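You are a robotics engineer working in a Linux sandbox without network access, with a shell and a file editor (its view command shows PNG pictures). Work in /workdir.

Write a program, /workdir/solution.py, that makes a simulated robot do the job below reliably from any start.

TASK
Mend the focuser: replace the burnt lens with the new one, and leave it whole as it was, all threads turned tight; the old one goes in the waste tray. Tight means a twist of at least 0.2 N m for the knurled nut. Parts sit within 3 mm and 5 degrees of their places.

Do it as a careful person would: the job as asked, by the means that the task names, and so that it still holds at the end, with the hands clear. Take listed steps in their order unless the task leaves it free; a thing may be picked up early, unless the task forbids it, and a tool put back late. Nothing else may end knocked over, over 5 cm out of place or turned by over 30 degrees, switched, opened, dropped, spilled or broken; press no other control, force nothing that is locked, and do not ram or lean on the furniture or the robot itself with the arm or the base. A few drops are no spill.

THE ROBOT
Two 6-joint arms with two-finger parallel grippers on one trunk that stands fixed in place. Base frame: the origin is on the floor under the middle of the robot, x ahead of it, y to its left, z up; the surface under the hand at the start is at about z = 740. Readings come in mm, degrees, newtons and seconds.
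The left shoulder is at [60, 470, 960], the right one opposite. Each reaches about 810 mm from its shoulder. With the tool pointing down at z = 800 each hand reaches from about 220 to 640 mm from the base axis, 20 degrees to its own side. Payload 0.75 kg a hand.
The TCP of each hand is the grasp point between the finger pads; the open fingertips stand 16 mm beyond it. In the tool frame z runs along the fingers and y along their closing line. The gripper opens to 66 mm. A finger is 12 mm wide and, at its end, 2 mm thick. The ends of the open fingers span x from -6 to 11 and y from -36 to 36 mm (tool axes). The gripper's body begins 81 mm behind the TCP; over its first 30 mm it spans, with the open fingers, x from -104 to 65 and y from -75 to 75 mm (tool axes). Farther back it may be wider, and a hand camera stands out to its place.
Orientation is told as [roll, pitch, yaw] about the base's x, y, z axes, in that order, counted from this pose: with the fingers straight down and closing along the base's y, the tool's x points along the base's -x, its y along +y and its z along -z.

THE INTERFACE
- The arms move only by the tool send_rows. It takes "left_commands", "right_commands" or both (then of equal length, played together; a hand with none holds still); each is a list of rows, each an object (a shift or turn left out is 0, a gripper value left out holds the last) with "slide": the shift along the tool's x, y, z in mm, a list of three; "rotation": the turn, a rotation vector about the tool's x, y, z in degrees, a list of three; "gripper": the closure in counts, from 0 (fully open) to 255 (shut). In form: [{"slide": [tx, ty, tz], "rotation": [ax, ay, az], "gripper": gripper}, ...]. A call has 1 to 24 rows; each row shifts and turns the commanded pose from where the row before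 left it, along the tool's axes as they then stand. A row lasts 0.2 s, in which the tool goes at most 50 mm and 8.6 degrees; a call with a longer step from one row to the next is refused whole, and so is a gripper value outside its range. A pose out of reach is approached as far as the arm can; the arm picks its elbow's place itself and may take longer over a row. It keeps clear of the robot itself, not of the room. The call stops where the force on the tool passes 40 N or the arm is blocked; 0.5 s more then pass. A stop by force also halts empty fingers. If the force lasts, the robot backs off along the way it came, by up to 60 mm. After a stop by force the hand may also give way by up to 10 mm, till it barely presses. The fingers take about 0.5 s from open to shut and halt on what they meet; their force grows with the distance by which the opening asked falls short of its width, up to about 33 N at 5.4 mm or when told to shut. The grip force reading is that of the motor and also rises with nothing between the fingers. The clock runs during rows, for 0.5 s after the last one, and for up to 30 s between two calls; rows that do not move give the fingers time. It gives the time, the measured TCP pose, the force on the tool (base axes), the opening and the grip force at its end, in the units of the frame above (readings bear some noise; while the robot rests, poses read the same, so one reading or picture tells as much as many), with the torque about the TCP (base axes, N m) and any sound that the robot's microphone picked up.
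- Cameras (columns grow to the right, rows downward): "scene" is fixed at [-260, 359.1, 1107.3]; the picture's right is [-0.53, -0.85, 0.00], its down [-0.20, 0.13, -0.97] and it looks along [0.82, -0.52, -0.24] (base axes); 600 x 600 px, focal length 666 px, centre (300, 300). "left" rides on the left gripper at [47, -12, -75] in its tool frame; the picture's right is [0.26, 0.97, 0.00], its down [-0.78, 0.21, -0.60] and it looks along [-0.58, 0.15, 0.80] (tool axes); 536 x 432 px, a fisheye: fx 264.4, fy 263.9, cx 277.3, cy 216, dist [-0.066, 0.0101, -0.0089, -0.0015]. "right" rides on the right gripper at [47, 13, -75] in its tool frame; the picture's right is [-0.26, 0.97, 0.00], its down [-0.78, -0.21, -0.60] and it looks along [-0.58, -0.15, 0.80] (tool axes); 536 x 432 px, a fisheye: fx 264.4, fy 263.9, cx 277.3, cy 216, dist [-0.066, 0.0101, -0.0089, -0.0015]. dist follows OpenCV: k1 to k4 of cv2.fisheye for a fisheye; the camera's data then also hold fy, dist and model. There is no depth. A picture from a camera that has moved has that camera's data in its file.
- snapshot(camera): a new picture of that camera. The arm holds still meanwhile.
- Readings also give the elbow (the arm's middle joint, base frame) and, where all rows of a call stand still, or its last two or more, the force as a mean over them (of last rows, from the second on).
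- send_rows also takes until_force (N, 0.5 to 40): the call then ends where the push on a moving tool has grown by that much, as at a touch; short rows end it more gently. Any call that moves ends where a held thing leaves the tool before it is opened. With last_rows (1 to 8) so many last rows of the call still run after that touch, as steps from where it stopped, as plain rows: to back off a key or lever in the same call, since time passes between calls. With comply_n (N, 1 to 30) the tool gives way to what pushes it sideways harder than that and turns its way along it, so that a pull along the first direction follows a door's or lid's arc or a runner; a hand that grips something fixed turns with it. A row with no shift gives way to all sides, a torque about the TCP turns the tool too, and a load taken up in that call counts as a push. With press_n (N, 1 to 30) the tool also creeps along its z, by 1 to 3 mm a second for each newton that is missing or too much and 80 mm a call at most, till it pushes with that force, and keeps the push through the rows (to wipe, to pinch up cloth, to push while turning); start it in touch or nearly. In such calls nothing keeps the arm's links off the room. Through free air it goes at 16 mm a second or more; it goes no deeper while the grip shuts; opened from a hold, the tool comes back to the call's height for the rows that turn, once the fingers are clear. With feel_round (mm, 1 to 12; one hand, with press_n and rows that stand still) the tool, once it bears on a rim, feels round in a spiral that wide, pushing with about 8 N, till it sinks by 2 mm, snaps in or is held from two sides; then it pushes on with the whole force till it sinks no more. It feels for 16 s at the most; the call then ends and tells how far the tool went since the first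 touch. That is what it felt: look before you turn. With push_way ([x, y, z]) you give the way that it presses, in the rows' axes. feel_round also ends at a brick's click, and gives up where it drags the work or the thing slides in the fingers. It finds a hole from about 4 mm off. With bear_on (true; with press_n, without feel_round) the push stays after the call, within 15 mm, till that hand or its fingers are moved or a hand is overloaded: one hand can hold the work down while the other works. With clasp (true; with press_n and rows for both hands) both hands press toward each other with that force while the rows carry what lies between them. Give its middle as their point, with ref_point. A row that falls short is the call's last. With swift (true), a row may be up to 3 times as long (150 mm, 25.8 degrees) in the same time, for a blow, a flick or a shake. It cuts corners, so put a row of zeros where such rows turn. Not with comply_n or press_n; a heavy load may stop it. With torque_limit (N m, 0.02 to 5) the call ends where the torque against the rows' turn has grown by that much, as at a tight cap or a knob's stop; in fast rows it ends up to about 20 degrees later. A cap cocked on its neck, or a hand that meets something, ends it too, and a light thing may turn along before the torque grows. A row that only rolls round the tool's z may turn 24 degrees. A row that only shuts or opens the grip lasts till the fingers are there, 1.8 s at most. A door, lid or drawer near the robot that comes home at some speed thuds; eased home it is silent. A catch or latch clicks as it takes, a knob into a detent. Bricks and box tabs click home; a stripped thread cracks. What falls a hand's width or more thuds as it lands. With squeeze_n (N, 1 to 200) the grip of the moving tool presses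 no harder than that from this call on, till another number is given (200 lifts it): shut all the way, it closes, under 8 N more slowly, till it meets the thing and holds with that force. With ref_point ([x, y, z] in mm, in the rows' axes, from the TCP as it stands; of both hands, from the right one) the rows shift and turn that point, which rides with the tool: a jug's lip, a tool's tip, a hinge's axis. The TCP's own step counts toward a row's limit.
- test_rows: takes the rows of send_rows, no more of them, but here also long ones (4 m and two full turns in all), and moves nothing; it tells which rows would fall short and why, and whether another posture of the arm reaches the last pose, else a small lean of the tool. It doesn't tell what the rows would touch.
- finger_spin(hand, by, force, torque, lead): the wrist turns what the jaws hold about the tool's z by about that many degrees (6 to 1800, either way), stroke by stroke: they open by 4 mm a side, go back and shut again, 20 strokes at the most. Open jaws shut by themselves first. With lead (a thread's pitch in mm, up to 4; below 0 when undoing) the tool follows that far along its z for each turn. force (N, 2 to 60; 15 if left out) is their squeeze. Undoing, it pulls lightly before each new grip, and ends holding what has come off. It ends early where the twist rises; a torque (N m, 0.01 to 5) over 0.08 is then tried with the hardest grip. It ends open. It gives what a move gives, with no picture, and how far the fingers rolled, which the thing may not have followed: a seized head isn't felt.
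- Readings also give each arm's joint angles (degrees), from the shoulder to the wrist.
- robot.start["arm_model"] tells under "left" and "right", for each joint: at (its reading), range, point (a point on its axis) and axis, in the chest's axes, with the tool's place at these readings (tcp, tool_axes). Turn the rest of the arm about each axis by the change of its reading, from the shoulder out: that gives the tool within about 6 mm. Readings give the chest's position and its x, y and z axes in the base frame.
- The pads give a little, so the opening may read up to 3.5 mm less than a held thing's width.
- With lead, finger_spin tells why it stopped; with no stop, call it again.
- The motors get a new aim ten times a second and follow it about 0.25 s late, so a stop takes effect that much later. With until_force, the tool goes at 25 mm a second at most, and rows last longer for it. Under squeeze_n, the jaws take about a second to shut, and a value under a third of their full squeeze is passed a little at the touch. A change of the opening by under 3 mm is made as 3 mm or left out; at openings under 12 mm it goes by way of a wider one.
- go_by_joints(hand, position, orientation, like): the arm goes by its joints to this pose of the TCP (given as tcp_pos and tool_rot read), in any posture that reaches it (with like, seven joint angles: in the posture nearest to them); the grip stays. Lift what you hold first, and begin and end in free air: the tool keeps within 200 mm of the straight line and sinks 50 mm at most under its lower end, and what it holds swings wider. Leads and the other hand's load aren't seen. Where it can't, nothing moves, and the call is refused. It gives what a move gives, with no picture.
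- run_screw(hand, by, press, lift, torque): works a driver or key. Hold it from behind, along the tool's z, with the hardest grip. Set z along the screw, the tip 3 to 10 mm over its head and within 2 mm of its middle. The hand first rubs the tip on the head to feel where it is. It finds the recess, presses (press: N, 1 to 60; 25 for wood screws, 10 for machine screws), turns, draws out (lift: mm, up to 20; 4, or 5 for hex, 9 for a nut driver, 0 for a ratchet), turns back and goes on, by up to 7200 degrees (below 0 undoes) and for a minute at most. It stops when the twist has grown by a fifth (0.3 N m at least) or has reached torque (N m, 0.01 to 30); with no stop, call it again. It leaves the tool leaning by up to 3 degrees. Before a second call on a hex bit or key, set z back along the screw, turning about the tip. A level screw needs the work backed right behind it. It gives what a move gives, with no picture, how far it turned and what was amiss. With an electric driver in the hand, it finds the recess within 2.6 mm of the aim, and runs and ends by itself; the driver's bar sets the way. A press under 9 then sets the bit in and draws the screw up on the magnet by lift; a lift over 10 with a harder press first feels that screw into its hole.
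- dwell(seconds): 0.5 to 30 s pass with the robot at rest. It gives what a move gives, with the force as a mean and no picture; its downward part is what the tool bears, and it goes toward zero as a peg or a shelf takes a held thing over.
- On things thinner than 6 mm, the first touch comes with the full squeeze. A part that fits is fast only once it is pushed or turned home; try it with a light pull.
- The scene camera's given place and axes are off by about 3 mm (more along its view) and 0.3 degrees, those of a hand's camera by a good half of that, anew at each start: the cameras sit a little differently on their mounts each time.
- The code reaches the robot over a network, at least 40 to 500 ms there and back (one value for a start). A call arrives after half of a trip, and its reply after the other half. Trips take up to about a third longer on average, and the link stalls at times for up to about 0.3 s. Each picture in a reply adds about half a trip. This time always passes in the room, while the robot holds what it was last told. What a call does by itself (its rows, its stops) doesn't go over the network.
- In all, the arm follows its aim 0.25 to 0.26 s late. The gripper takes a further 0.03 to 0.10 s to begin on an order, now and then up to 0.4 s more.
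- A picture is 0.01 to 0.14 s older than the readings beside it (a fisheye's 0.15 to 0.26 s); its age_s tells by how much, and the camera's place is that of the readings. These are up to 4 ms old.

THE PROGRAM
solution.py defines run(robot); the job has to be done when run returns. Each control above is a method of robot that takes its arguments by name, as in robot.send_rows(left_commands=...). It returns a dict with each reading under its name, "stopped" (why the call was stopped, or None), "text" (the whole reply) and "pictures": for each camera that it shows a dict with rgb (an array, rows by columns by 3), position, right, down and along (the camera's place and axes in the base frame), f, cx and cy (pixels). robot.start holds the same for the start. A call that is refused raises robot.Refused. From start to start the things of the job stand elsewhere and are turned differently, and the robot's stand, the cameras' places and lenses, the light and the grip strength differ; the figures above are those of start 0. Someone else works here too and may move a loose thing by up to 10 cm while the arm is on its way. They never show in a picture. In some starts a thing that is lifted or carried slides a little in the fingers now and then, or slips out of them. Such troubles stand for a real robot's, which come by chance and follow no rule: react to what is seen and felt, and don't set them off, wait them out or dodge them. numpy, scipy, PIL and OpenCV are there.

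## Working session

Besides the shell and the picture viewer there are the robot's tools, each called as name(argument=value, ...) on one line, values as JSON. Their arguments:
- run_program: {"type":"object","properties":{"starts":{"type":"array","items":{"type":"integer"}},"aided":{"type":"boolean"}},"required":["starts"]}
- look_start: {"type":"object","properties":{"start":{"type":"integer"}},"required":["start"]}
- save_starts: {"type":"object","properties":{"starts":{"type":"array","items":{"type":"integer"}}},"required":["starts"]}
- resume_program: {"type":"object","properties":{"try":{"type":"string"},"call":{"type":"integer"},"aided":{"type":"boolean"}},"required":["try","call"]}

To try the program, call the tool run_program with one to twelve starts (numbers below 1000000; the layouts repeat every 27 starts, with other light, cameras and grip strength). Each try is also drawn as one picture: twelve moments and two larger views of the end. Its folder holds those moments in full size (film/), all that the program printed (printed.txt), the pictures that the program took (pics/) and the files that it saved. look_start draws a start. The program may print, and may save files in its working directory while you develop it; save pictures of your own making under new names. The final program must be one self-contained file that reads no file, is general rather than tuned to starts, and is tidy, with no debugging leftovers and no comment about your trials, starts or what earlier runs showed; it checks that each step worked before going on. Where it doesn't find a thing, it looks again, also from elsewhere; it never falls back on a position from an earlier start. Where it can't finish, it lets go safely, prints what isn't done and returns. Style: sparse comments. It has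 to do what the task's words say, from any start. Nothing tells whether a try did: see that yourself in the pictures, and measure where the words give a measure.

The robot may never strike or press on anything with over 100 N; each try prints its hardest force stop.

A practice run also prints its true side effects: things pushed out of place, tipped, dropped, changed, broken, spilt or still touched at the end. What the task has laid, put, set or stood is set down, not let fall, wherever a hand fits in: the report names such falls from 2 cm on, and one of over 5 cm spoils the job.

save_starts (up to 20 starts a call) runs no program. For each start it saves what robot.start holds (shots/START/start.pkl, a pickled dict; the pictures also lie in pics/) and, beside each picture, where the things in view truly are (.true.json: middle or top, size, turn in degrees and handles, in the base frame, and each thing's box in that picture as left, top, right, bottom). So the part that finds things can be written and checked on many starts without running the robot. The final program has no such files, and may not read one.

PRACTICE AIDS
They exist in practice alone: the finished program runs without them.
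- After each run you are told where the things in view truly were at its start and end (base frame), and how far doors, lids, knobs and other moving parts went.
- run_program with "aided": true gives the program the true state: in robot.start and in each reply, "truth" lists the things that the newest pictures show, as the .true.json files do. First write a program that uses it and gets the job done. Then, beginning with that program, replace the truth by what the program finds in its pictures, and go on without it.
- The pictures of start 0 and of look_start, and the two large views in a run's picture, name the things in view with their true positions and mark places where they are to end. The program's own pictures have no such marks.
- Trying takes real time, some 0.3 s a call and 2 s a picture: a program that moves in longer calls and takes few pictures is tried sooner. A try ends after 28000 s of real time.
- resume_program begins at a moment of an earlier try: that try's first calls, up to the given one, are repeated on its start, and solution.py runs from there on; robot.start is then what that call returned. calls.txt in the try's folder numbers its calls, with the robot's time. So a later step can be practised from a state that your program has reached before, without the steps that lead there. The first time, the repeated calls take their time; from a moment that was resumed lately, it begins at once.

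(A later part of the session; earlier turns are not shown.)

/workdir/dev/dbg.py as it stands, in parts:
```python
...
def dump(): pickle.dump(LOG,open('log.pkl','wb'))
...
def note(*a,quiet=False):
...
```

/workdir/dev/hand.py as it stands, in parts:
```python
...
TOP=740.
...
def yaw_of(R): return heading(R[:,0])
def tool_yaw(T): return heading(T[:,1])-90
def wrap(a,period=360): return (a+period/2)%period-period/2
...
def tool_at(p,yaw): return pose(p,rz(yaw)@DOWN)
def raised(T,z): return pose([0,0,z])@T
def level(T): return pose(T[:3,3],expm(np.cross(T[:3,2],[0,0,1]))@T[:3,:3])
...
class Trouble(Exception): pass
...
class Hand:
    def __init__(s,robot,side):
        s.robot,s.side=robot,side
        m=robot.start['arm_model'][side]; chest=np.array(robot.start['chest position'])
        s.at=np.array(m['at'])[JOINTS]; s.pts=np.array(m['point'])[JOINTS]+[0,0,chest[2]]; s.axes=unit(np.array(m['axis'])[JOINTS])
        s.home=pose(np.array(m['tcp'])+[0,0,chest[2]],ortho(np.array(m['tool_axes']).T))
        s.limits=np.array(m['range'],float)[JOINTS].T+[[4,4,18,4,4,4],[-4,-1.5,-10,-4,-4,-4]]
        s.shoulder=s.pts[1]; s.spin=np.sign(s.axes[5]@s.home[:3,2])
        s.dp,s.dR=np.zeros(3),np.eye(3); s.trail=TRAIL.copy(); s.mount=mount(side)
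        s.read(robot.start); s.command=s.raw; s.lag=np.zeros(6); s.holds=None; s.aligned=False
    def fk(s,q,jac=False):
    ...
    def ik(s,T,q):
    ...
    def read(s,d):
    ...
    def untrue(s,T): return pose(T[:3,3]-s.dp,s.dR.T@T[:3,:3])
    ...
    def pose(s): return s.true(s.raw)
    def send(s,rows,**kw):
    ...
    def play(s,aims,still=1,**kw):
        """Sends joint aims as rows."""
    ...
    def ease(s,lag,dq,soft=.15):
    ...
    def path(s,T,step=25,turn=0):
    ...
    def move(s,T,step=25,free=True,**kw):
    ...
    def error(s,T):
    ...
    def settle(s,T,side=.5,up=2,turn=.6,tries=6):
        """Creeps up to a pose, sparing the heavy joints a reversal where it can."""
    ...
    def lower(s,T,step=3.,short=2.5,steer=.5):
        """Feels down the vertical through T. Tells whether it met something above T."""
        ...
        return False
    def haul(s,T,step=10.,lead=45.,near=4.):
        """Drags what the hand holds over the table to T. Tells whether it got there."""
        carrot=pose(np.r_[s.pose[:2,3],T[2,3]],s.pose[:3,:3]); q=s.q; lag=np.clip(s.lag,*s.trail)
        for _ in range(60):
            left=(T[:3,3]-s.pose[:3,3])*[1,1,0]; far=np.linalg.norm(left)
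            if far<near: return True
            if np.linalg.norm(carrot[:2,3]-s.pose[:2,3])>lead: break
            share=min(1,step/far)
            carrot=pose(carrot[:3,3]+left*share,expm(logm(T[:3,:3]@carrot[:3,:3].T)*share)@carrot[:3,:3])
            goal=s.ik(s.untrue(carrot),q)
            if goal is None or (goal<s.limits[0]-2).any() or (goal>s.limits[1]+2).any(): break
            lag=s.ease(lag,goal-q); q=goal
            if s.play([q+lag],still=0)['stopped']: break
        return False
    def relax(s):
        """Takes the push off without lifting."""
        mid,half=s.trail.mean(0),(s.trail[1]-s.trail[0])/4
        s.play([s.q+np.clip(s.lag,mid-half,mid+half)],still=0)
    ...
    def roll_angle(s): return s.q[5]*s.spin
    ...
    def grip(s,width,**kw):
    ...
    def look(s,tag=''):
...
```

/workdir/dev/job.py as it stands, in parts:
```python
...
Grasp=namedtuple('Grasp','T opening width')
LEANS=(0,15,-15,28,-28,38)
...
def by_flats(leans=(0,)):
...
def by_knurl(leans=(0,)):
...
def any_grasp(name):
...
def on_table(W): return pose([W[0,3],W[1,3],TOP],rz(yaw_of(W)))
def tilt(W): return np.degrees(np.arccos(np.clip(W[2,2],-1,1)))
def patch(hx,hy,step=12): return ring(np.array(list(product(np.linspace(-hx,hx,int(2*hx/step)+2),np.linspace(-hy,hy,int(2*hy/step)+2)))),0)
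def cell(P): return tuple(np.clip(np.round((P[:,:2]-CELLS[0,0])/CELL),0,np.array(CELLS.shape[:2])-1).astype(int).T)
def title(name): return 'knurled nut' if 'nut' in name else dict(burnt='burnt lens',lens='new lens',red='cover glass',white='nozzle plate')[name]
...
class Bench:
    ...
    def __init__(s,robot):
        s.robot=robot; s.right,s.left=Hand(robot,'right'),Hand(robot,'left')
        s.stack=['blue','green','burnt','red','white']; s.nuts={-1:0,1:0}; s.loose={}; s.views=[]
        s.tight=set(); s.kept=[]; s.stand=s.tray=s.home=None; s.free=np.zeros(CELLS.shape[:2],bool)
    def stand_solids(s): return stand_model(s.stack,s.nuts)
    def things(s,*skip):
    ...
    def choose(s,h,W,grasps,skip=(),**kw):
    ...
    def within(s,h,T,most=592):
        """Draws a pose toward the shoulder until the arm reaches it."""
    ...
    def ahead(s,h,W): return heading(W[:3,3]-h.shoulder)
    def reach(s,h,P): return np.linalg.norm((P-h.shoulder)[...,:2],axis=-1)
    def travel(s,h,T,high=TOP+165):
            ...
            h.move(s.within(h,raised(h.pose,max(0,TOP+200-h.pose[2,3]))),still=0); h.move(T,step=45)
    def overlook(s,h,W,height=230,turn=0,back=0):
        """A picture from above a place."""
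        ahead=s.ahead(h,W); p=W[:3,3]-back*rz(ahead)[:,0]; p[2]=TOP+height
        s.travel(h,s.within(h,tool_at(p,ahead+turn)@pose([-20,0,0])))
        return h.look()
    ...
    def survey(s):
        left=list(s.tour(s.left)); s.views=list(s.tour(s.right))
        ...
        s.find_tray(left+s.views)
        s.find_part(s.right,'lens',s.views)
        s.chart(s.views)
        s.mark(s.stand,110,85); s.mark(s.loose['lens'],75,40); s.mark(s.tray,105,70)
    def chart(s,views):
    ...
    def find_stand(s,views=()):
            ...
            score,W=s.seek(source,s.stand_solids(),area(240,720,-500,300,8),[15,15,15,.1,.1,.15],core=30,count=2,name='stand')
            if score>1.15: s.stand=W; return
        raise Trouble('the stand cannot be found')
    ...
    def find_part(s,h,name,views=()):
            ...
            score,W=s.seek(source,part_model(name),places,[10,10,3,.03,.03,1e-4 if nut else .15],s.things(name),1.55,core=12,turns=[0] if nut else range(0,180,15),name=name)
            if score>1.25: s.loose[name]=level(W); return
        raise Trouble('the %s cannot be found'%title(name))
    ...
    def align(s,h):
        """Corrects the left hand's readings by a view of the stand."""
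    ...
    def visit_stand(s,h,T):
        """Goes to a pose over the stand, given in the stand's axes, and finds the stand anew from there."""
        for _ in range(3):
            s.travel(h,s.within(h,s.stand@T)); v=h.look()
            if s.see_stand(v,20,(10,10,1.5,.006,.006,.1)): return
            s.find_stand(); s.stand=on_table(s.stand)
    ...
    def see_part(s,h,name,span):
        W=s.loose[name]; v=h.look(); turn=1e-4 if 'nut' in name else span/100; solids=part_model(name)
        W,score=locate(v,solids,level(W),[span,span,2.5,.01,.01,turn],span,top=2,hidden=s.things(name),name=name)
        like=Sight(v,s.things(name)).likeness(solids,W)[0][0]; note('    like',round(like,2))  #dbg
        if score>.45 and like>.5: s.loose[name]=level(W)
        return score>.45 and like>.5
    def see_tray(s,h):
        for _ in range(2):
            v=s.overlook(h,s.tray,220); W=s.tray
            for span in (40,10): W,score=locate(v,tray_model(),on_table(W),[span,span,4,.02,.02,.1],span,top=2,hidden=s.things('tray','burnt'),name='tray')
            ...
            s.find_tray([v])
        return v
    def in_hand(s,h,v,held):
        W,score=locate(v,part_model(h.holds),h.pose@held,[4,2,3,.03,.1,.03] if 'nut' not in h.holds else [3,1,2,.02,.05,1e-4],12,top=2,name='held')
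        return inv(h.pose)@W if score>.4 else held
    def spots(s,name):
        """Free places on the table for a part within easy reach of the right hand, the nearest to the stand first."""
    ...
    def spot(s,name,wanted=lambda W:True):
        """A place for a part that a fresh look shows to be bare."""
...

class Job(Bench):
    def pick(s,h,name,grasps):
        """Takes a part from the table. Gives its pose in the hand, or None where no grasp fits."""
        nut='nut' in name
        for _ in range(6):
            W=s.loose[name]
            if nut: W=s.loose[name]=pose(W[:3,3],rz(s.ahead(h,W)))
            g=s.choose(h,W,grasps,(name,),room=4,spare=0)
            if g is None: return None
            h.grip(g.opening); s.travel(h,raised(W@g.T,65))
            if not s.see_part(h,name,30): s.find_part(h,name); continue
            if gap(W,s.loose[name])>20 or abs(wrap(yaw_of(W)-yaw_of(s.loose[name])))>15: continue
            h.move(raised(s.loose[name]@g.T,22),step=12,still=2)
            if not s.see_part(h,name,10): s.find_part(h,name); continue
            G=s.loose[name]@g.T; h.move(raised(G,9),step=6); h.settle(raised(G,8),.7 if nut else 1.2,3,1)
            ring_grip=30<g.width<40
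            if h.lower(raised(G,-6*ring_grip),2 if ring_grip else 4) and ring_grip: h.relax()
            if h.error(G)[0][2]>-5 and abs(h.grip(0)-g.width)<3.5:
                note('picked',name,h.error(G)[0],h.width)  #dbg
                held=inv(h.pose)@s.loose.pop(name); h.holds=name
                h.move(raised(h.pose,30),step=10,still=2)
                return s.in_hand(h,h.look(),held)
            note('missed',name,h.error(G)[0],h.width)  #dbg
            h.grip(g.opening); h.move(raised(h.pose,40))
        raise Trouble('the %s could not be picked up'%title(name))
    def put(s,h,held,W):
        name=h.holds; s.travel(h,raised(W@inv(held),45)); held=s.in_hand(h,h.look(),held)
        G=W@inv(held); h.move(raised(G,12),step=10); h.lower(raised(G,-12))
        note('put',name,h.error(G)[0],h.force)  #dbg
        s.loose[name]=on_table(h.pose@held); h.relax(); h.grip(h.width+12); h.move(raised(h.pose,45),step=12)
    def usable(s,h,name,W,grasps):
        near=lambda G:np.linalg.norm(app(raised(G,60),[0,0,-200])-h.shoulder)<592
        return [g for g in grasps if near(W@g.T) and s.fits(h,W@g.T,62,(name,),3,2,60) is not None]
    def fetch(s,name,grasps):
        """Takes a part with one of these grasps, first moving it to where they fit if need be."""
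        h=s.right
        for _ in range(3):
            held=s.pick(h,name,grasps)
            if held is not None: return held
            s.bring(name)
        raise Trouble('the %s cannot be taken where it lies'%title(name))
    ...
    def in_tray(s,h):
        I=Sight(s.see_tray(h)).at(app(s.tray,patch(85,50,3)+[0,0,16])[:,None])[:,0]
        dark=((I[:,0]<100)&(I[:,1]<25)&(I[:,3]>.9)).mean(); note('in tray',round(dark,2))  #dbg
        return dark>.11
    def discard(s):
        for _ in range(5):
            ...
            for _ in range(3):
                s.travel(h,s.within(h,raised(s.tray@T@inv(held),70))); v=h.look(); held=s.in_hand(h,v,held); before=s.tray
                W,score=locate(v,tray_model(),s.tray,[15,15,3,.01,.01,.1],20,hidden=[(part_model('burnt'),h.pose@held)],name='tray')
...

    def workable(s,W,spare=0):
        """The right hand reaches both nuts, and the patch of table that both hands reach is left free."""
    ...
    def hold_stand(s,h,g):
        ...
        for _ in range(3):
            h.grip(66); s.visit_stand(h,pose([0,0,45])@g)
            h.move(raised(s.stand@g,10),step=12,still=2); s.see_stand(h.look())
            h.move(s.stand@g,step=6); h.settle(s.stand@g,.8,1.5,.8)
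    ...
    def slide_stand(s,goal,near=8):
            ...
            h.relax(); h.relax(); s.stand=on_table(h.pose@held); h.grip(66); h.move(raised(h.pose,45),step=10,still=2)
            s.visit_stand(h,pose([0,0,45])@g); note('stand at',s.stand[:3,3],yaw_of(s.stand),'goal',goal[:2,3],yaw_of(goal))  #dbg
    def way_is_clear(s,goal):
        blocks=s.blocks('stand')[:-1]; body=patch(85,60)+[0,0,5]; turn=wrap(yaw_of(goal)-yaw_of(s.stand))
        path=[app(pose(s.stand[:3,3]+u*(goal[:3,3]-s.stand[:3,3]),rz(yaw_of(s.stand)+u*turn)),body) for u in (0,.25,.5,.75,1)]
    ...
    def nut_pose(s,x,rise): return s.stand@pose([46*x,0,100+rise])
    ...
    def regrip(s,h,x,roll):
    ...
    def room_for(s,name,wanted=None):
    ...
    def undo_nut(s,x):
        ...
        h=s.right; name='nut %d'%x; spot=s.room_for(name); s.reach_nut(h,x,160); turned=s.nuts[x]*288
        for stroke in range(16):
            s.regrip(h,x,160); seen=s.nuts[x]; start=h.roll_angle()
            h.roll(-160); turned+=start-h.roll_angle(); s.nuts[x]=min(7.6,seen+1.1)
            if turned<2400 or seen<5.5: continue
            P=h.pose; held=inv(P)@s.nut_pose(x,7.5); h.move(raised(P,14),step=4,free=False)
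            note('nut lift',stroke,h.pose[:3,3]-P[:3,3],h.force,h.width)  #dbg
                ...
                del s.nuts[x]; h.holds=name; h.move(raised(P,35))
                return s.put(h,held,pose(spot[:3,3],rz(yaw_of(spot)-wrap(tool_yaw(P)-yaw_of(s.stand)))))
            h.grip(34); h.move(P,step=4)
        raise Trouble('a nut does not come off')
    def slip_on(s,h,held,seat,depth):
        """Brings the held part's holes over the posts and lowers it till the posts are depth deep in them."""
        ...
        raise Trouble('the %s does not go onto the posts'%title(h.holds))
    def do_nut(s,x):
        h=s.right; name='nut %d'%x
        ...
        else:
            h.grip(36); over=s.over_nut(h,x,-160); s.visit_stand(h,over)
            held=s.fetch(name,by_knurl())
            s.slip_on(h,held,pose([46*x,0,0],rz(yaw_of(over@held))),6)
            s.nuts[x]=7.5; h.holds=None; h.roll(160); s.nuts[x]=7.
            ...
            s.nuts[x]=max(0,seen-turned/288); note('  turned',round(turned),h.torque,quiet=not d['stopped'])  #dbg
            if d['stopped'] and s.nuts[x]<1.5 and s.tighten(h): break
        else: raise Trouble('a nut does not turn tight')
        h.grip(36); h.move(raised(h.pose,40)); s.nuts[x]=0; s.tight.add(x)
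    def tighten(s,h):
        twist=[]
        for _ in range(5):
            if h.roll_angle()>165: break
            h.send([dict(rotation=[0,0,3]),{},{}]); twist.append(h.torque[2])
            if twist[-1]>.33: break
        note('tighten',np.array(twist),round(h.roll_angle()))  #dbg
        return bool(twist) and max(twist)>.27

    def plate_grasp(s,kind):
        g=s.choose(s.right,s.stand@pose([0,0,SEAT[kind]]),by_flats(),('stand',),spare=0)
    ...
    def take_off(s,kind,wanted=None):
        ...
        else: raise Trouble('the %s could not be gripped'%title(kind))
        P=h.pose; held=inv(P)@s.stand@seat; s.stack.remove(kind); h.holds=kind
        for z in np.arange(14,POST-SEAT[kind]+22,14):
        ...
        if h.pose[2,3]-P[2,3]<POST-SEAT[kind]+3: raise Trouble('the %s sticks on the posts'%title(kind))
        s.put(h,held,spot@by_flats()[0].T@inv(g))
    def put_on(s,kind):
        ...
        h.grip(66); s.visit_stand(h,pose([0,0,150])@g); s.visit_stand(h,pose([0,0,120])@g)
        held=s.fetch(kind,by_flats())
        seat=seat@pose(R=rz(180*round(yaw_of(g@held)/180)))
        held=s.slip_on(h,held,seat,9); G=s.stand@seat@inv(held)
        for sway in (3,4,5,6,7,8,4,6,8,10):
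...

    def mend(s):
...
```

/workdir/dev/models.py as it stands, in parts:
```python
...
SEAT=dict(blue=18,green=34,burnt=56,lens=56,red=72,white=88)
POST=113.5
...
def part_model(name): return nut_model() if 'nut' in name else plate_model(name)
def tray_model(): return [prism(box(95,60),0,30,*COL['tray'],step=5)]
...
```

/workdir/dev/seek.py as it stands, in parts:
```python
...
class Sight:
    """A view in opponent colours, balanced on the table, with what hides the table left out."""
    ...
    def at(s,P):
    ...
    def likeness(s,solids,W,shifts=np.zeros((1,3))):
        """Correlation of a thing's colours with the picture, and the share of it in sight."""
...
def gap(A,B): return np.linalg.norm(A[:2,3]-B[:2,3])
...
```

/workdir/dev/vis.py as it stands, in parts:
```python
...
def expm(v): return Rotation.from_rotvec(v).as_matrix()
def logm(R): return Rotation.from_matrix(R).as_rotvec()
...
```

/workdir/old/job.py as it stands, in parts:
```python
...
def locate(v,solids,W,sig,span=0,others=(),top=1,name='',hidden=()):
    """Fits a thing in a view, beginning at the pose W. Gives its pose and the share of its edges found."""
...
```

```bash
cd /workdir; python3 - <<'EOF'
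p='/workdir/dev/hand.py'; t=open(p).read()
a=t.index("    def haul"); b=t.index("    def relax")
t=t[:a]+'''    def haul(s,T,step=8.,lead=50.,near=4.,lift=5.):
        """Drags what the hand holds over the table to T, bearing some of its weight. Tells whether it got there."""
        carrot=s.pose; q=s.q; lag=np.clip(s.lag,*s.trail); lag[1]=s.trail[0,1]; stops=0
        for i in range(90):
            left=(T[:3,3]-s.pose[:3,3])*[1,1,0]; far=np.linalg.norm(left)
            if far<near: return True
            if np.linalg.norm(carrot[:2,3]-s.pose[:2,3])>lead: break
            share=min(1,(step if np.linalg.norm(s.force)<26 else 3)/far); rise=np.clip((s.force[2]+lift)*.15,-1,2.5) if i else 0
            carrot=pose(carrot[:3,3]+left*share+[0,0,rise],expm(logm(T[:3,:3]@carrot[:3,:3].T)*share)@carrot[:3,:3])
            goal=s.ik(s.untrue(carrot),q)
            if goal is None or (goal<s.limits[0]-2).any() or (goal>s.limits[1]+2).any(): break
            eased=s.ease(lag,goal-q); eased[1]=lag[1]; lag=eased; q=goal
            stopped=s.play([q+lag],still=0)['stopped']
            note('    haul',s.pose[:3,3],s.force,s.width)  #dbg
            if stopped:
                stops+=1; carrot=raised(s.pose,2); q=s.q
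                if stops>2: break
        return False
'''+t[b:]
t=t.replace("s.holds=None; s.aligned=False","s.holds=s.held=None; s.aligned=False")
open(p,'w').write(t)

p='/workdir/dev/job.py'; t=open(p).read()
a=t.index("    def tighten"); b=t.index("    def plate_grasp")
t=t[:a]+'''    def tighten(s,h):
        """Turns on in small steps. Gives the highest twist read, of which about 0.06 N m is the wrist's own friction."""
        twist=[0]
        while len(twist)<16 and h.roll_angle()<165 and np.mean(twist[-2:])<.34:
            h.send([dict(rotation=[0,0,3]),{},{}]); twist.append(h.torque[2])
        note('tighten',np.array(twist),round(h.roll_angle()))  #dbg
        return np.convolve(twist,[.5,.5]).max()

'''+t[b:]
t=t.replace("            if d['stopped'] and s.nuts[x]<1.5 and s.tighten(h): break\n","""            if s.nuts[x]<1.5 and (d['stopped'] or seen<.3):
                if s.tighten(h)>needed: break
                needed=max(needed-.015,.28)
""").replace("        for stroke in range(16):\n            s.regrip(h,x,-160)","        needed=.325\n        for stroke in range(18):\n            s.regrip(h,x,-160)")

# the held pose lives in the hand
t=t.replace('''    def in_hand(s,h,v,held):
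        W,score=locate(v,part_model(h.holds),h.pose@held,''','''    def in_hand(s,h,v):
        W,score=locate(v,part_model(h.holds),h.pose@h.held,''').replace("        return inv(h.pose)@W if score>.4 else held\n","        if score>.4: h.held=inv(h.pose)@W\n")
a=t.index("class Job(Bench):"); b=t.index("    def workable")
t=t[:a]+'''class Job(Bench):
    def pick(s,h,name,grasps):
        """Takes up a loose part. Tells whether one of the grasps fitted."""
        nut='nut' in name
        for _ in range(6):
            W=s.loose[name]
            if nut: W=s.loose[name]=pose(W[:3,3],rz(s.ahead(h,W)))
            g=s.choose(h,W,grasps,(name,),room=3,spare=0)
            if g is None: return False
            h.grip(g.opening); s.travel(h,raised(W@g.T,65))
            if not s.see_part(h,name,30): s.find_part(h,name); continue
            if gap(W,s.loose[name])>20 or abs(wrap(yaw_of(W)-yaw_of(s.loose[name])))>15: continue
            h.move(raised(s.loose[name]@g.T,22),step=12,still=2)
            if not s.see_part(h,name,10): s.find_part(h,name); continue
            G=s.loose[name]@g.T; h.move(raised(G,9),step=6); h.settle(raised(G,8),.7 if nut else 1.2,3,1)
            shallow=30<g.width<40
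            if h.lower(raised(G,-6*shallow),2 if shallow else 3) and shallow: h.relax()
            if nut: h.settle(pose(np.r_[G[:2,3],h.pose[2,3]],G[:3,:3]),1.2,4,1.5,2)
            if h.error(G)[0][2]>-5 and abs(h.grip(0)-g.width)<3.5:
                note('picked',name,h.error(G)[0],h.width)  #dbg
                h.holds,h.held=name,inv(h.pose)@s.loose.pop(name)
                h.move(raised(h.pose,30),step=8,still=2); s.in_hand(h,h.look())
                return True
            note('missed',name,h.error(G)[0],h.width)  #dbg
            h.grip(g.opening); h.move(raised(h.pose,40))
        raise Trouble('the %s could not be picked up'%title(name))
    def put(s,h,W):
        """Sets the held part down, unless it meets something on the way. Tells whether it did."""
        name=h.holds; s.travel(h,s.within(h,raised(W@inv(h.held),45),600)); s.in_hand(h,h.look())
        G=W@inv(h.held); h.move(raised(G,32),step=10,still=0) if h.pose[2,3]>G[2,3]+40 else None
        h.move(raised(G,12),step=8); h.lower(raised(G,-12))
        if h.error(G)[0][2]<-4: h.lower(raised(G,-12),short=4)
        note('put',name,h.error(G)[0],h.force)  #dbg
        if h.error(G)[0][2]<-9:
            h.move(raised(G,60),step=12); return False
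        s.loose[name]=pose([0,0,W[2,3]-TOP])@on_table(h.pose@h.held); h.relax(); h.grip(h.width+12); h.move(raised(h.pose,45),step=12)
        return True
    def lay(s,h,W,wanted=lambda W:True):
        """Sets the held part down at a spot, or at another one if that is taken."""
        name=h.holds
        for _ in range(3):
            if W is not None:
                if 'nut' in name: W=pose(W[:3,3],rz(yaw_of(W)+yaw_of(h.pose@h.held)-tool_yaw(h.pose)))
                ways=[(abs(q[5]),side) for side in (0,180) for q in [s.fits(h,W@pose(R=rz(side))@inv(h.held),62,(name,),3,0,45)] if q is not None]
                if ways and s.put(h,W@pose(R=rz(min(ways)[1]))): return
                s.free[cell(app(W,patch(20,20,3)))]=False
            W=next(s.spots(name),None)
        raise Trouble('the %s could not be set down'%title(name))
    def usable(s,h,name,W,grasps):
        near=lambda G:np.linalg.norm(app(raised(G,60),[0,0,-200])-h.shoulder)<592
        return [g for g in grasps if near(W@g.T) and s.fits(h,W@g.T,62,(name,),3,2,60) is not None]
    def fetch(s,name,grasps,wished=()):
        """Takes a part with one of these grasps, first moving it to where they fit if need be."""
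        for _ in range(3):
            if wished and s.pick(s.right,name,wished) or s.pick(s.right,name,grasps): return
            s.bring(name)
        raise Trouble('the %s cannot be taken where it lies'%title(name))
    def bring(s,name,wanted=lambda W:True):
        """Moves a part to a free spot by whatever grasp reaches it."""
        h=s.right; here=s.loose[name]
        if 'nut' in name: here=s.loose[name]=pose(here[:3,3],rz(s.ahead(h,here)))
        g=s.choose(h,here,any_grasp(name),(name,),room=3,spare=0)
        if g is None: raise Trouble('the %s lies out of reach'%title(name))
        W=s.room_for(name,lambda W:wanted(W) and any(s.fits(h,W@pose(R=rz(side))@g.T,g.opening,(name,),6,4) is not None for side in (0,180)))
        if s.pick(h,name,[g]): s.lay(h,W)
    def tray_places(s):
        ways=sorted(product((0,-12,12,-24,24),(0,-20,20,-38,38)),key=lambda w:abs(w[0])+.6*abs(w[1]))
        return [s.tray@pose([x,0,4],rz(side+turn)) for x,turn in ways for side in (0,180)]
    def tray_plan(s,W):
        """A hand and the grasps with which it can carry the burnt lens from W into the tray."""
        for h in (s.right,s.left):
            if max(s.reach(h,s.tray[:3,3]),s.reach(h,W[:3,3]))>740: continue
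            at_start=s.usable(h,'burnt',W,by_flats(LEANS))
            for T in s.tray_places() if at_start else ():
                grasps=s.usable(h,'burnt',T,at_start)
                if grasps: return h,grasps
    def in_tray(s,h):
        sight=Sight(s.see_tray(h)); dark=lambda P:(lambda I:((I[:,0]<100)&(I[:,1]<25)&(I[:,3]>.9)).mean())(sight.at(app(s.tray,P)[:,None])[:,0])
        share=dark(patch(85,50,3)+[0,0,16]); note('in tray',round(share,2))  #dbg
        return share>.11
    def into_tray(s,h):
        g=Grasp(inv(h.held),62,47.5)
        for _ in range(4):
            T=next((T for T in s.tray_places() if s.fits(h,T@g.T,62,('burnt',),1.5,0,50) is not None),None)
            if T is None: break
            s.travel(h,s.within(h,raised(T@g.T,70),600)); v=h.look(); s.in_hand(h,v)
            W,score=locate(v,tray_model(),s.tray,[6,6,4,.01,.01,.05],hidden=[(part_model('burnt'),h.pose@h.held)],name='tray')
            if score>.45 and gap(W,s.tray)<10 and s.put(h,T): return
            s.see_tray(h)
        raise Trouble('the burnt lens could not be put in the waste tray')
    def discard(s):
        for _ in range(5):
            if 'burnt' not in s.loose: return
            if np.all(np.abs(app(inv(s.tray),s.loose['burnt'][:3,3])[:2])<[85,50]):
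                h=min((s.right,s.left),key=lambda h:s.reach(h,s.tray[:3,3]))
                if s.in_tray(h): del s.loose['burnt']; return
                s.find_part(h,'burnt')
            plan=s.tray_plan(s.loose['burnt'])
            if plan is None:
                W=s.spot('burnt',s.tray_plan)
                if W is None: raise Trouble('the waste tray is out of reach')
                s.fetch('burnt',by_flats()); s.lay(s.right,W); continue
            h=plan[0]
            if not h.aligned: s.align(h)
            s.see_tray(h); plan=s.tray_plan(s.loose['burnt'])
            if plan and plan[0] is h and s.pick(h,'burnt',plan[1]): s.into_tray(h)
        raise Trouble('the burnt lens could not be put in the waste tray')

'''+t[b:]
t=t.replace("G=W@inv(h.held); h.move(raised(G,32),step=10,still=0) if h.pose[2,3]>G[2,3]+40 else None\n        h.move(raised(G,12),step=8)","G=W@inv(h.held); h.move(raised(G,12),step=8)")
t=t.replace("def lay(s,h,W,wanted=lambda W:True):","def lay(s,h,W):")
t=t.replace("""sight=Sight(s.see_tray(h)); dark=lambda P:(lambda I:((I[:,0]<100)&(I[:,1]<25)&(I[:,3]>.9)).mean())(sight.at(app(s.tray,P)[:,None])[:,0])
        share=dark(patch(85,50,3)+[0,0,16]); note('in tray',round(share,2))  #dbg
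""","""I=Sight(s.see_tray(h)).at(app(s.tray,patch(85,50,3)+[0,0,16])[:,None])[:,0]
        share=((I[:,0]<100)&(I[:,1]<25)&(I[:,3]>.9)).mean()
        note('in tray',round(share,2))  #dbg
""")
t=t.replace("v=s.overlook(h,s.tray,220); W=s.tray","v=s.overlook(h,s.tray,220,aside=110*bool(h.holds)); W=s.tray")
t=t.replace("def overlook(s,h,W,height=230,turn=0,back=0):","def overlook(s,h,W,height=230,turn=0,back=0,aside=0):").replace("tool_at(p,ahead+turn)@pose([-20,0,0])","tool_at(p,ahead+turn)@pose([-20,aside*np.sign(h.shoulder[1]),0])")
t=t.replace("""            P=h.pose; held=inv(P)@s.nut_pose(x,7.5); h.move""","""            P=h.pose; h.held=inv(P)@s.nut_pose(x,7.5); h.move""")
t=t.replace("return s.put(h,held,pose(spot[:3,3],rz(yaw_of(spot)-wrap(tool_yaw(P)-yaw_of(s.stand)))))","return s.lay(h,spot)")
a=t.index("    def slip_on"); b=t.index("    def do_nut")
u=t[a:b].replace("def slip_on(s,h,held,seat,depth)","def slip_on(s,h,seat,depth)").replace("held=s.in_hand(h,h.look(),held)","s.in_hand(h,h.look())").replace("held=s.in_hand(h,v,held)","s.in_hand(h,v)").replace("return held","return").replace("inv(held)","inv(h.held)").replace("@held","@h.held").replace(",held[",",h.held[")
t=t[:a]+u+t[b:]
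t=t.replace("""            held=s.fetch(name,by_knurl())
            s.slip_on(h,held,pose([46*x,0,0],rz(yaw_of(over@held))),6)""","""            s.fetch(name,by_knurl())
            s.slip_on(h,pose([46*x,0,0],rz(yaw_of(over@h.held))),6)""")
t=t.replace("P=h.pose; held=inv(P)@s.stand@seat; s.stack.remove(kind); h.holds=kind","P=h.pose; h.holds,h.held=kind,inv(P)@s.stand@seat; s.stack.remove(kind)")
t=t.replace("s.put(h,held,spot@by_flats()[0].T@inv(g))","s.lay(h,spot)")
t=t.replace("""        held=s.fetch(kind,by_flats())
        seat=seat@pose(R=rz(180*round(yaw_of(g@held)/180)))
        held=s.slip_on(h,held,seat,9); G=s.stand@seat@inv(held)""","""        s.fetch(kind,by_flats(),[Grasp(g,66,47.5)])
        seat=seat@pose(R=rz(180*round(yaw_of(g@h.held)/180)))
        s.slip_on(h,seat,9); G=s.stand@seat@inv(h.held)""")
t=t.replace("        s.find_part(s.right,'lens',s.views)\n","        s.find_part(s.right,'lens',s.views)\n        s.loose['lens']=facing(s.loose['lens'],s.stand)\n")
t=t.replace("if score>1.25: s.loose[name]=level(W); return","if score>1.25: s.loose[name]=level(W if last is None else facing(W,last)); return")
t=t.replace("if score>1.15: s.stand=W; return","if score>1.15: s.stand=W if s.stand is None else facing(W,s.stand); return")
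t=t.replace("def tilt(W)","def facing(W,like): return W@pose(R=rz(180*round(wrap(yaw_of(like)-yaw_of(W))/180)))\ndef tilt(W)")
t=t.replace("""        for _ in range(3):
            if gap(goal,s.stand)<near and abs(wrap(yaw_of(goal)-yaw_of(s.stand)))<6: return
""","""        for attempt in range(5):
            if gap(goal,s.stand)<near+3*attempt and abs(wrap(yaw_of(goal)-yaw_of(s.stand)))<6+2*attempt: return
""").replace("'goal',goal[:2,3],yaw_of(goal))  #dbg\n","'goal',goal[:2,3],yaw_of(goal))  #dbg\n        raise Trouble('the stand does not slide to where it should')\n")
t=t.replace("s.visit_stand(h,pose([0,0,45])@g); note(","s.visit_stand(h,pose([0,0,45])@g)\n            note(")
t=t.replace("""            found=""","""            found=""")
t=t.replace("""        like=Sight(v,s.things(name)).likeness(solids,W)[0][0]; note('    like',round(like,2))  #dbg
""","""        like=Sight(v,hidden).likeness(solids,W)[0][0] if hidden else 1
        note('    like',round(like,2))  #dbg
""").replace("""span,top=2,hidden=s.things(name),name=name)""","""span,others,2,hidden,name=name)""").replace("""turn=1e-4 if 'nut' in name else span/100; solids=part_model(name)
""","""turn=1e-4 if 'nut' in name else span/100; solids=part_model(name)
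        others,hidden=(s.things(name),()) if W[2,3]>TOP+8 else ((),s.things(name))
""")
t+='''    def let_go(s):
        """After a setback: sets down what is still held and lifts the hands clear."""
        for h in (s.right,s.left):
            if h.holds and h.width<8:
                s.lost=h,h.holds,h.pose@h.held; s.loose[h.holds]=on_table(h.pose@h.held); h.holds=None
            if not h.holds: h.grip(max(h.width+12,36))
            if h.pose[2,3]<TOP+160: h.move(s.within(h,raised(h.pose,TOP+165-h.pose[2,3])),step=10)
            if h.holds: s.lay(h,None)
    def on_posts(s,h,name):
        """Looks whether a part that slipped has come to rest on the posts."""
        nut='nut' in name; solids=part_model(name); views=[s.overlook(h,s.stand,200,turn,30) for turn in (-60,60)]
        if nut: places=[s.nut_pose(x,7.5) for x in (-1,1) if x not in s.nuts]
        else: places=[facing(s.stand@pose([0,0,z]),s.loose[name]) for z in (SEAT[name],96,POST)]
        def rate(W):
            fits=[locate(v,solids,W,[4,4,1.5,.01,.01,1e-4 if nut else .1],10,s.things(name),name=name) for v in views]
            return min(score for _,score in fits),fits[0][0]
        score,W=max(map(rate,places),key=lambda r:r[0]); height=W[2,3]-TOP
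        note('on posts',name,round(score,2),W[:3,3])  #dbg
        if score<.5: return False
        if not nut and height<SEAT[name]+3: s.stack.append(name); del s.loose[name]
        else: s.loose[name]=level(W)
        return True
    def recover(s):
        s.let_go()
        if s.lost:
            h,name,W=s.lost; h.grip(66)
            if not (gap(W,s.stand)<80 and s.on_posts(h,name)) and not (name=='burnt' and gap(W,s.tray)<150 and s.landed_in_tray(h)): s.find_part(h,name)
            s.lost=None
    def landed_in_tray(s,h):
        if s.in_tray(h): del s.loose['burnt']
        return 'burnt' not in s.loose

def run(robot):
    job=Job(robot); patience=8; trouble=None
    while patience>0:
        try:
            if trouble: job.recover()
            job.mend(); print('The focuser is mended.')
            return
        except (Trouble,robot.Refused) as error:
            trouble=error; patience-=1 if isinstance(error,Dropped) else 2
            note('TROUBLE',error); print('TROUBLE',error)  #dbg
    print('Not done:',trouble)
'''
t=t.replace("s.tight=set(); ","s.tight=set(); s.lost=None; ")
open(p,'w').write(t)
EOF
cat > solution.py <<'EOF'
import sys;sys.path[:0]=['/workdir/dev','/workdir/tmp']
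import job
def run(robot):
  try: job.run(robot)
  finally: job.dump()
EOF
python3 -m pyflakes dev/job.py 2>&1 | grep -v "may be undefined\|import \*" | head; grep -n "held" dev/job.py | grep -v "h\.held" | cut -c1-150
```

```text
python3.13: No module named pyflakes
245:        """Sets the held part down, unless it meets something on the way. Tells whether it did."""
255:        """Sets the held part down at a spot, or at another one if that is taken."""
350:            held=inv(h.pose)@s.stand; ok=h.haul(goal@inv(on_table(s.stand))@h.pose)
352:            h.relax(); h.relax(); s.stand=on_table(h.pose@held); h.grip(66); h.move(raised(h.pose,45),step=10,still=2)
421:        """Brings the held part's holes over the posts and lowers it till the posts are depth deep in them."""
508:        """After a setback: sets down what is still held and lifts the hands clear."""
```

run_program(starts=[107,85,105,94,91,104])

```text
start 107: the program ran to its end; ended at 1513 s after 1095 calls; force stops 0; side effects: lh burnt was dropped, not set down; picture: runs/033_start107/film.png
truly, at the start (base frame, mm): service stand middle [373.0, -84.0, 797.0], turned -15.0 degrees; collimator middle [373.0, -84.0, 766.0], turned -15.0 degrees; spacer block middle [373.0, -84.0, 785.0], turned -15.0 degrees; lens middle [499.0, -144.0, 748.0], turned -56.0 degrees; cover glass middle [373.0, -84.0, 820.0], turned -15.0 degrees; nozzle plate middle [373.0, -84.0, 843.0], turned -15.0 degrees; knurled nut middle [329.0, -72.0, 847.0], turned -15.0 degrees; knurled nut middle [418.0, -96.0, 847.0], turned -15.0 degrees; burnt lens middle [373.0, -84.0, 804.0], turned -15.0 degrees; waste tray top [492.0, 181.0, 744.0], turned 40.0 degrees; waste tray middle [492.0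, 181.0, 755.0], turned 40.0 degrees; cylinder barrel middle [245.0, 390.0, 765.0], turned -81.0 degrees; leaflet middle [754.0, 158.0, 873.0], turned -89.0 degrees
truly, at the end (base frame, mm): service stand middle [346.0, -163.0, 797.0], turned -17.0 degrees; collimator middle [346.0, -163.0, 766.0], turned -17.0 degrees; spacer block middle [346.0, -163.0, 785.0], turned -17.0 degrees; lens middle [346.0, -163.0, 804.0], turned -17.0 degrees; cover glass middle [346.0, -163.0, 820.0], turned -17.0 degrees; nozzle plate middle [346.0, -163.0, 843.0], turned -17.0 degrees; knurled nut middle [302.0, -150.0, 847.0], turned -12.0 degrees; knurled nut middle [390.0, -177.0, 847.0], turned -15.0 degrees; burnt lens middle [394.0, 121.0, 748.0], turned -65.0 degrees; waste tray top [502.0, 186.0, 744.0], turned 40.0 degrees; waste tray middle [502.0, 186.0, 755.0], turned 40.0 degrees; cylinder barrel middle [245.0, 390.0, 765.0], turned -81.0 degrees; leaflet middle [754.0, 158.0, 873.0], turned -89.0 degrees
TROUBLE the burnt slipped out of the fingers
TROUBLE a place is out of reach
TROUBLE the burnt lens could not be picked up
TROUBLE the burnt lens cannot be taken where it lies
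TROUBLE a place is out of reach
Not done: a place is out of reach

start 85: the program ran to its end; ended at 1198 s after 799 calls; force stops 0; side effects: none; picture: runs/033_start85/film.png
truly, at the start (base frame, mm): service stand middle [468.0, -157.0, 797.0], turned -120.0 degrees; collimator middle [468.0, -157.0, 766.0], turned -120.0 degrees; spacer block middle [468.0, -157.0, 785.0], turned -120.0 degrees; lens middle [438.0, -326.0, 748.0], turned -88.0 degrees; cover glass middle [468.0, -157.0, 820.0], turned -120.0 degrees; nozzle plate middle [468.0, -157.0, 843.0], turned -120.0 degrees; knurled nut middle [491.0, -117.0, 847.0], turned -120.0 degrees; knurled nut middle [445.0, -197.0, 847.0], turned -120.0 degrees; burnt lens middle [468.0, -157.0, 804.0], turned -120.0 degrees; waste tray top [510.0, 180.0, 744.0], turned -90.0 degrees; cylinder barrel middle [245.0, 240.0, 765.0], turned -81.0 degrees; waste tray middle [510.0, 180.0, 755.0], turned -90.0 degrees
truly, at the end (base frame, mm): service stand middle [465.0, -159.0, 797.0], turned -119.0 degrees; collimator middle [466.0, -159.0, 766.0], turned -119.0 degrees; spacer block middle [466.0, -159.0, 785.0], turned -118.0 degrees; lens middle [465.0, -159.0, 804.0], turned -118.0 degrees; cover glass middle [466.0, -160.0, 820.0], turned -119.0 degrees; nozzle plate middle [466.0, -159.0, 843.0], turned -119.0 degrees; knurled nut middle [487.0, -119.0, 847.0], turned -109.0 degrees; knurled nut middle [443.0, -200.0, 847.0], turned -109.0 degrees; burnt lens middle [517.0, 194.0, 752.0], turned -85.0 degrees; waste tray top [510.0, 180.0, 744.0], turned -90.0 degrees; cylinder barrel middle [245.0, 240.0, 765.0], turned -81.0 degrees; waste tray middle [510.0,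 180.0, 755.0], turned -90.0 degrees
The focuser is mended.

start 105: the program ran to its end; ended at 1157 s after 878 calls; force stops 0; side effects: none; picture: runs/033_start105/film.png
truly, at the start (base frame, mm): service stand middle [350.0, 11.0, 797.0], turned -41.0 degrees; collimator middle [350.0, 12.0, 766.0], turned -41.0 degrees; spacer block middle [350.0, 12.0, 785.0], turned -41.0 degrees; lens middle [624.0, -334.0, 748.0], turned -70.0 degrees; cover glass middle [350.0, 11.0, 820.0], turned -41.0 degrees; nozzle plate middle [350.0, 11.0, 843.0], turned -41.0 degrees; knurled nut middle [315.0, 42.0, 847.0], turned -41.0 degrees; knurled nut middle [384.0, -19.0, 847.0], turned -41.0 degrees; burnt lens middle [350.0, 12.0, 804.0], turned -41.0 degrees; waste tray top [510.0, 230.0, 744.0], turned -90.0 degrees; cylinder barrel middle [245.0, 290.0, 765.0], turned -81.0 degrees; waste tray middle [510.0, 230.0, 755.0], turned -90.0 degrees; leaflet middle [731.0, -7.0, 873.0], turned -92.0 degrees
truly, at the end (base frame, mm): service stand middle [349.0, 12.0, 797.0], turned -41.0 degrees; collimator middle [349.0, 12.0, 766.0], turned -41.0 degrees; spacer block middle [349.0, 12.0, 785.0], turned -41.0 degrees; lens middle [349.0, 12.0, 804.0], turned -41.0 degrees; cover glass middle [349.0, 13.0, 820.0], turned -41.0 degrees; nozzle plate middle [349.0, 12.0, 843.0], turned -41.0 degrees; knurled nut middle [315.0, 42.0, 847.0], turned -40.0 degrees; knurled nut middle [384.0, -19.0, 847.0], turned -88.0 degrees; burnt lens middle [512.0, 226.0, 752.0], turned -91.0 degrees; waste tray top [510.0, 230.0, 744.0], turned -90.0 degrees; waste tray middle [510.0, 230.0, 755.0], turned -90.0 degrees
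The focuser is mended.

start 94: the program ran to its end; ended at 1267 s after 794 calls; force stops 0; side effects: none; picture: runs/033_start94/film.png
truly, at the start (base frame, mm): service stand middle [505.0, -113.0, 797.0], turned -111.0 degrees; collimator middle [505.0, -113.0, 766.0], turned -111.0 degrees; spacer block middle [505.0, -113.0, 785.0], turned -111.0 degrees; lens middle [391.0, -155.0, 748.0], turned -79.0 degrees; cover glass middle [505.0, -113.0, 820.0], turned -111.0 degrees; nozzle plate middle [505.0, -113.0, 843.0], turned -111.0 degrees; knurled nut middle [522.0, -71.0, 847.0], turned -111.0 degrees; knurled nut middle [489.0, -156.0, 847.0], turned -111.0 degrees; burnt lens middle [505.0, -113.0, 804.0], turned -111.0 degrees; waste tray top [455.0, 162.0, 744.0], turned -80.0 degrees; waste tray middle [455.0, 162.0, 755.0], turned -80.0 degrees; cylinder barrel middle [245.0, 390.0, 765.0], turned -81.0 degrees
truly, at the end (base frame, mm): service stand middle [506.0, -119.0, 797.0], turned -112.0 degrees; collimator middle [507.0, -119.0, 766.0], turned -112.0 degrees; spacer block middle [506.0, -119.0, 785.0], turned -112.0 degrees; lens middle [507.0, -119.0, 804.0], turned -113.0 degrees; cover glass middle [507.0, -119.0, 820.0], turned -112.0 degrees; nozzle plate middle [507.0, -119.0, 843.0], turned -112.0 degrees; knurled nut middle [524.0, -76.0, 847.0], turned 130.0 degrees; knurled nut middle [489.0, -162.0, 847.0], turned -108.0 degrees; burnt lens middle [455.0, 159.0, 752.0], turned -78.0 degrees; waste tray top [455.0, 162.0, 744.0], turned -80.0 degrees; waste tray middle [455.0, 162.0, 755.0], turned -80.0 degrees
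The focuser is mended.

start 91: the program ran to its end; ended at 1004 s after 727 calls; force stops 0; side effects: none; picture: runs/033_start91/film.png
truly, at the start (base frame, mm): service stand middle [486.0, -269.0, 797.0], turned -153.0 degrees; collimator middle [486.0, -268.0, 766.0], turned -153.0 degrees; spacer block middle [486.0, -268.0, 785.0], turned -153.0 degrees; lens middle [376.0, -443.0, 748.0], turned 44.0 degrees; cover glass middle [486.0, -269.0, 820.0], turned -153.0 degrees; nozzle plate middle [486.0, -269.0, 843.0], turned -153.0 degrees; knurled nut middle [527.0, -248.0, 847.0], turned -153.0 degrees; knurled nut middle [445.0, -290.0, 847.0], turned -153.0 degrees; burnt lens middle [486.0, -268.0, 804.0], turned -153.0 degrees; waste tray top [510.0, 130.0, 744.0], turned -90.0 degrees; cylinder barrel middle [245.0, 190.0, 765.0], turned -81.0 degrees; waste tray middle [510.0, 130.0, 755.0], turned -90.0 degrees; leaflet middle [707.0, -231.0, 873.0], turned -92.0 degrees
truly, at the end (base frame, mm): service stand middle [486.0, -269.0, 797.0], turned -153.0 degrees; collimator middle [487.0, -269.0, 766.0], turned -153.0 degrees; spacer block middle [487.0, -269.0, 785.0], turned -153.0 degrees; lens middle [487.0, -269.0, 804.0], turned 27.0 degrees; cover glass middle [486.0, -269.0, 820.0], turned -153.0 degrees; nozzle plate middle [486.0, -269.0, 843.0], turned -153.0 degrees; knurled nut middle [527.0, -248.0, 847.0], turned -145.0 degrees; knurled nut middle [445.0, -290.0, 847.0], turned -142.0 degrees; burnt lens middle [511.0, 127.0, 752.0], turned -89.0 degrees; waste tray top [510.0, 130.0, 744.0], turned -90.0 degrees; cylinder barrel middle [245.0, 190.0, 765.0], turned -81.0 degrees; waste tray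 middle [510.0, 130.0, 755.0], turned -90.0 degrees
The focuser is mended.

start 104: the program ran to its end; ended at 1207 s after 706 calls; force stops 0; side effects: none; picture: runs/033_start104/film.png
truly, at the start (base frame, mm): service stand middle [463.0, -233.0, 797.0], turned -74.0 degrees; collimator middle [463.0, -232.0, 766.0], turned -74.0 degrees; spacer block middle [463.0, -232.0, 785.0], turned -74.0 degrees; lens middle [584.0, -411.0, 748.0], turned -86.0 degrees; cover glass middle [463.0, -232.0, 820.0], turned -74.0 degrees; nozzle plate middle [463.0, -232.0, 843.0], turned -74.0 degrees; knurled nut middle [451.0, -188.0, 847.0], turned -74.0 degrees; knurled nut middle [476.0, -277.0, 847.0], turned -74.0 degrees; burnt lens middle [463.0, -232.0, 804.0], turned -74.0 degrees; waste tray top [510.0, 180.0, 744.0], turned -90.0 degrees; cylinder barrel middle [245.0, 240.0, 765.0], turned -81.0 degrees; waste tray middle [510.0, 180.0, 755.0], turned -90.0 degrees
truly, at the end (base frame, mm): service stand middle [461.0, -233.0, 797.0], turned -74.0 degrees; collimator middle [461.0, -232.0, 766.0], turned -74.0 degrees; spacer block middle [461.0, -232.0, 785.0], turned -74.0 degrees; lens middle [461.0, -232.0, 804.0], turned -74.0 degrees; cover glass middle [461.0, -233.0, 820.0], turned -74.0 degrees; nozzle plate middle [462.0, -232.0, 843.0], turned -74.0 degrees; knurled nut middle [449.0, -189.0, 847.0], turned -66.0 degrees; knurled nut middle [474.0, -277.0, 847.0], turned -69.0 degrees; burnt lens middle [515.0, 180.0, 752.0], turned -91.0 degrees; waste tray top [510.0, 180.0, 744.0], turned -90.0 degrees; cylinder barrel middle [245.0, 240.0, 765.0], turned -81.0 degrees; waste tray middle [510.0, 180.0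, 755.0], turned -90.0 degrees
The focuser is mended.
```

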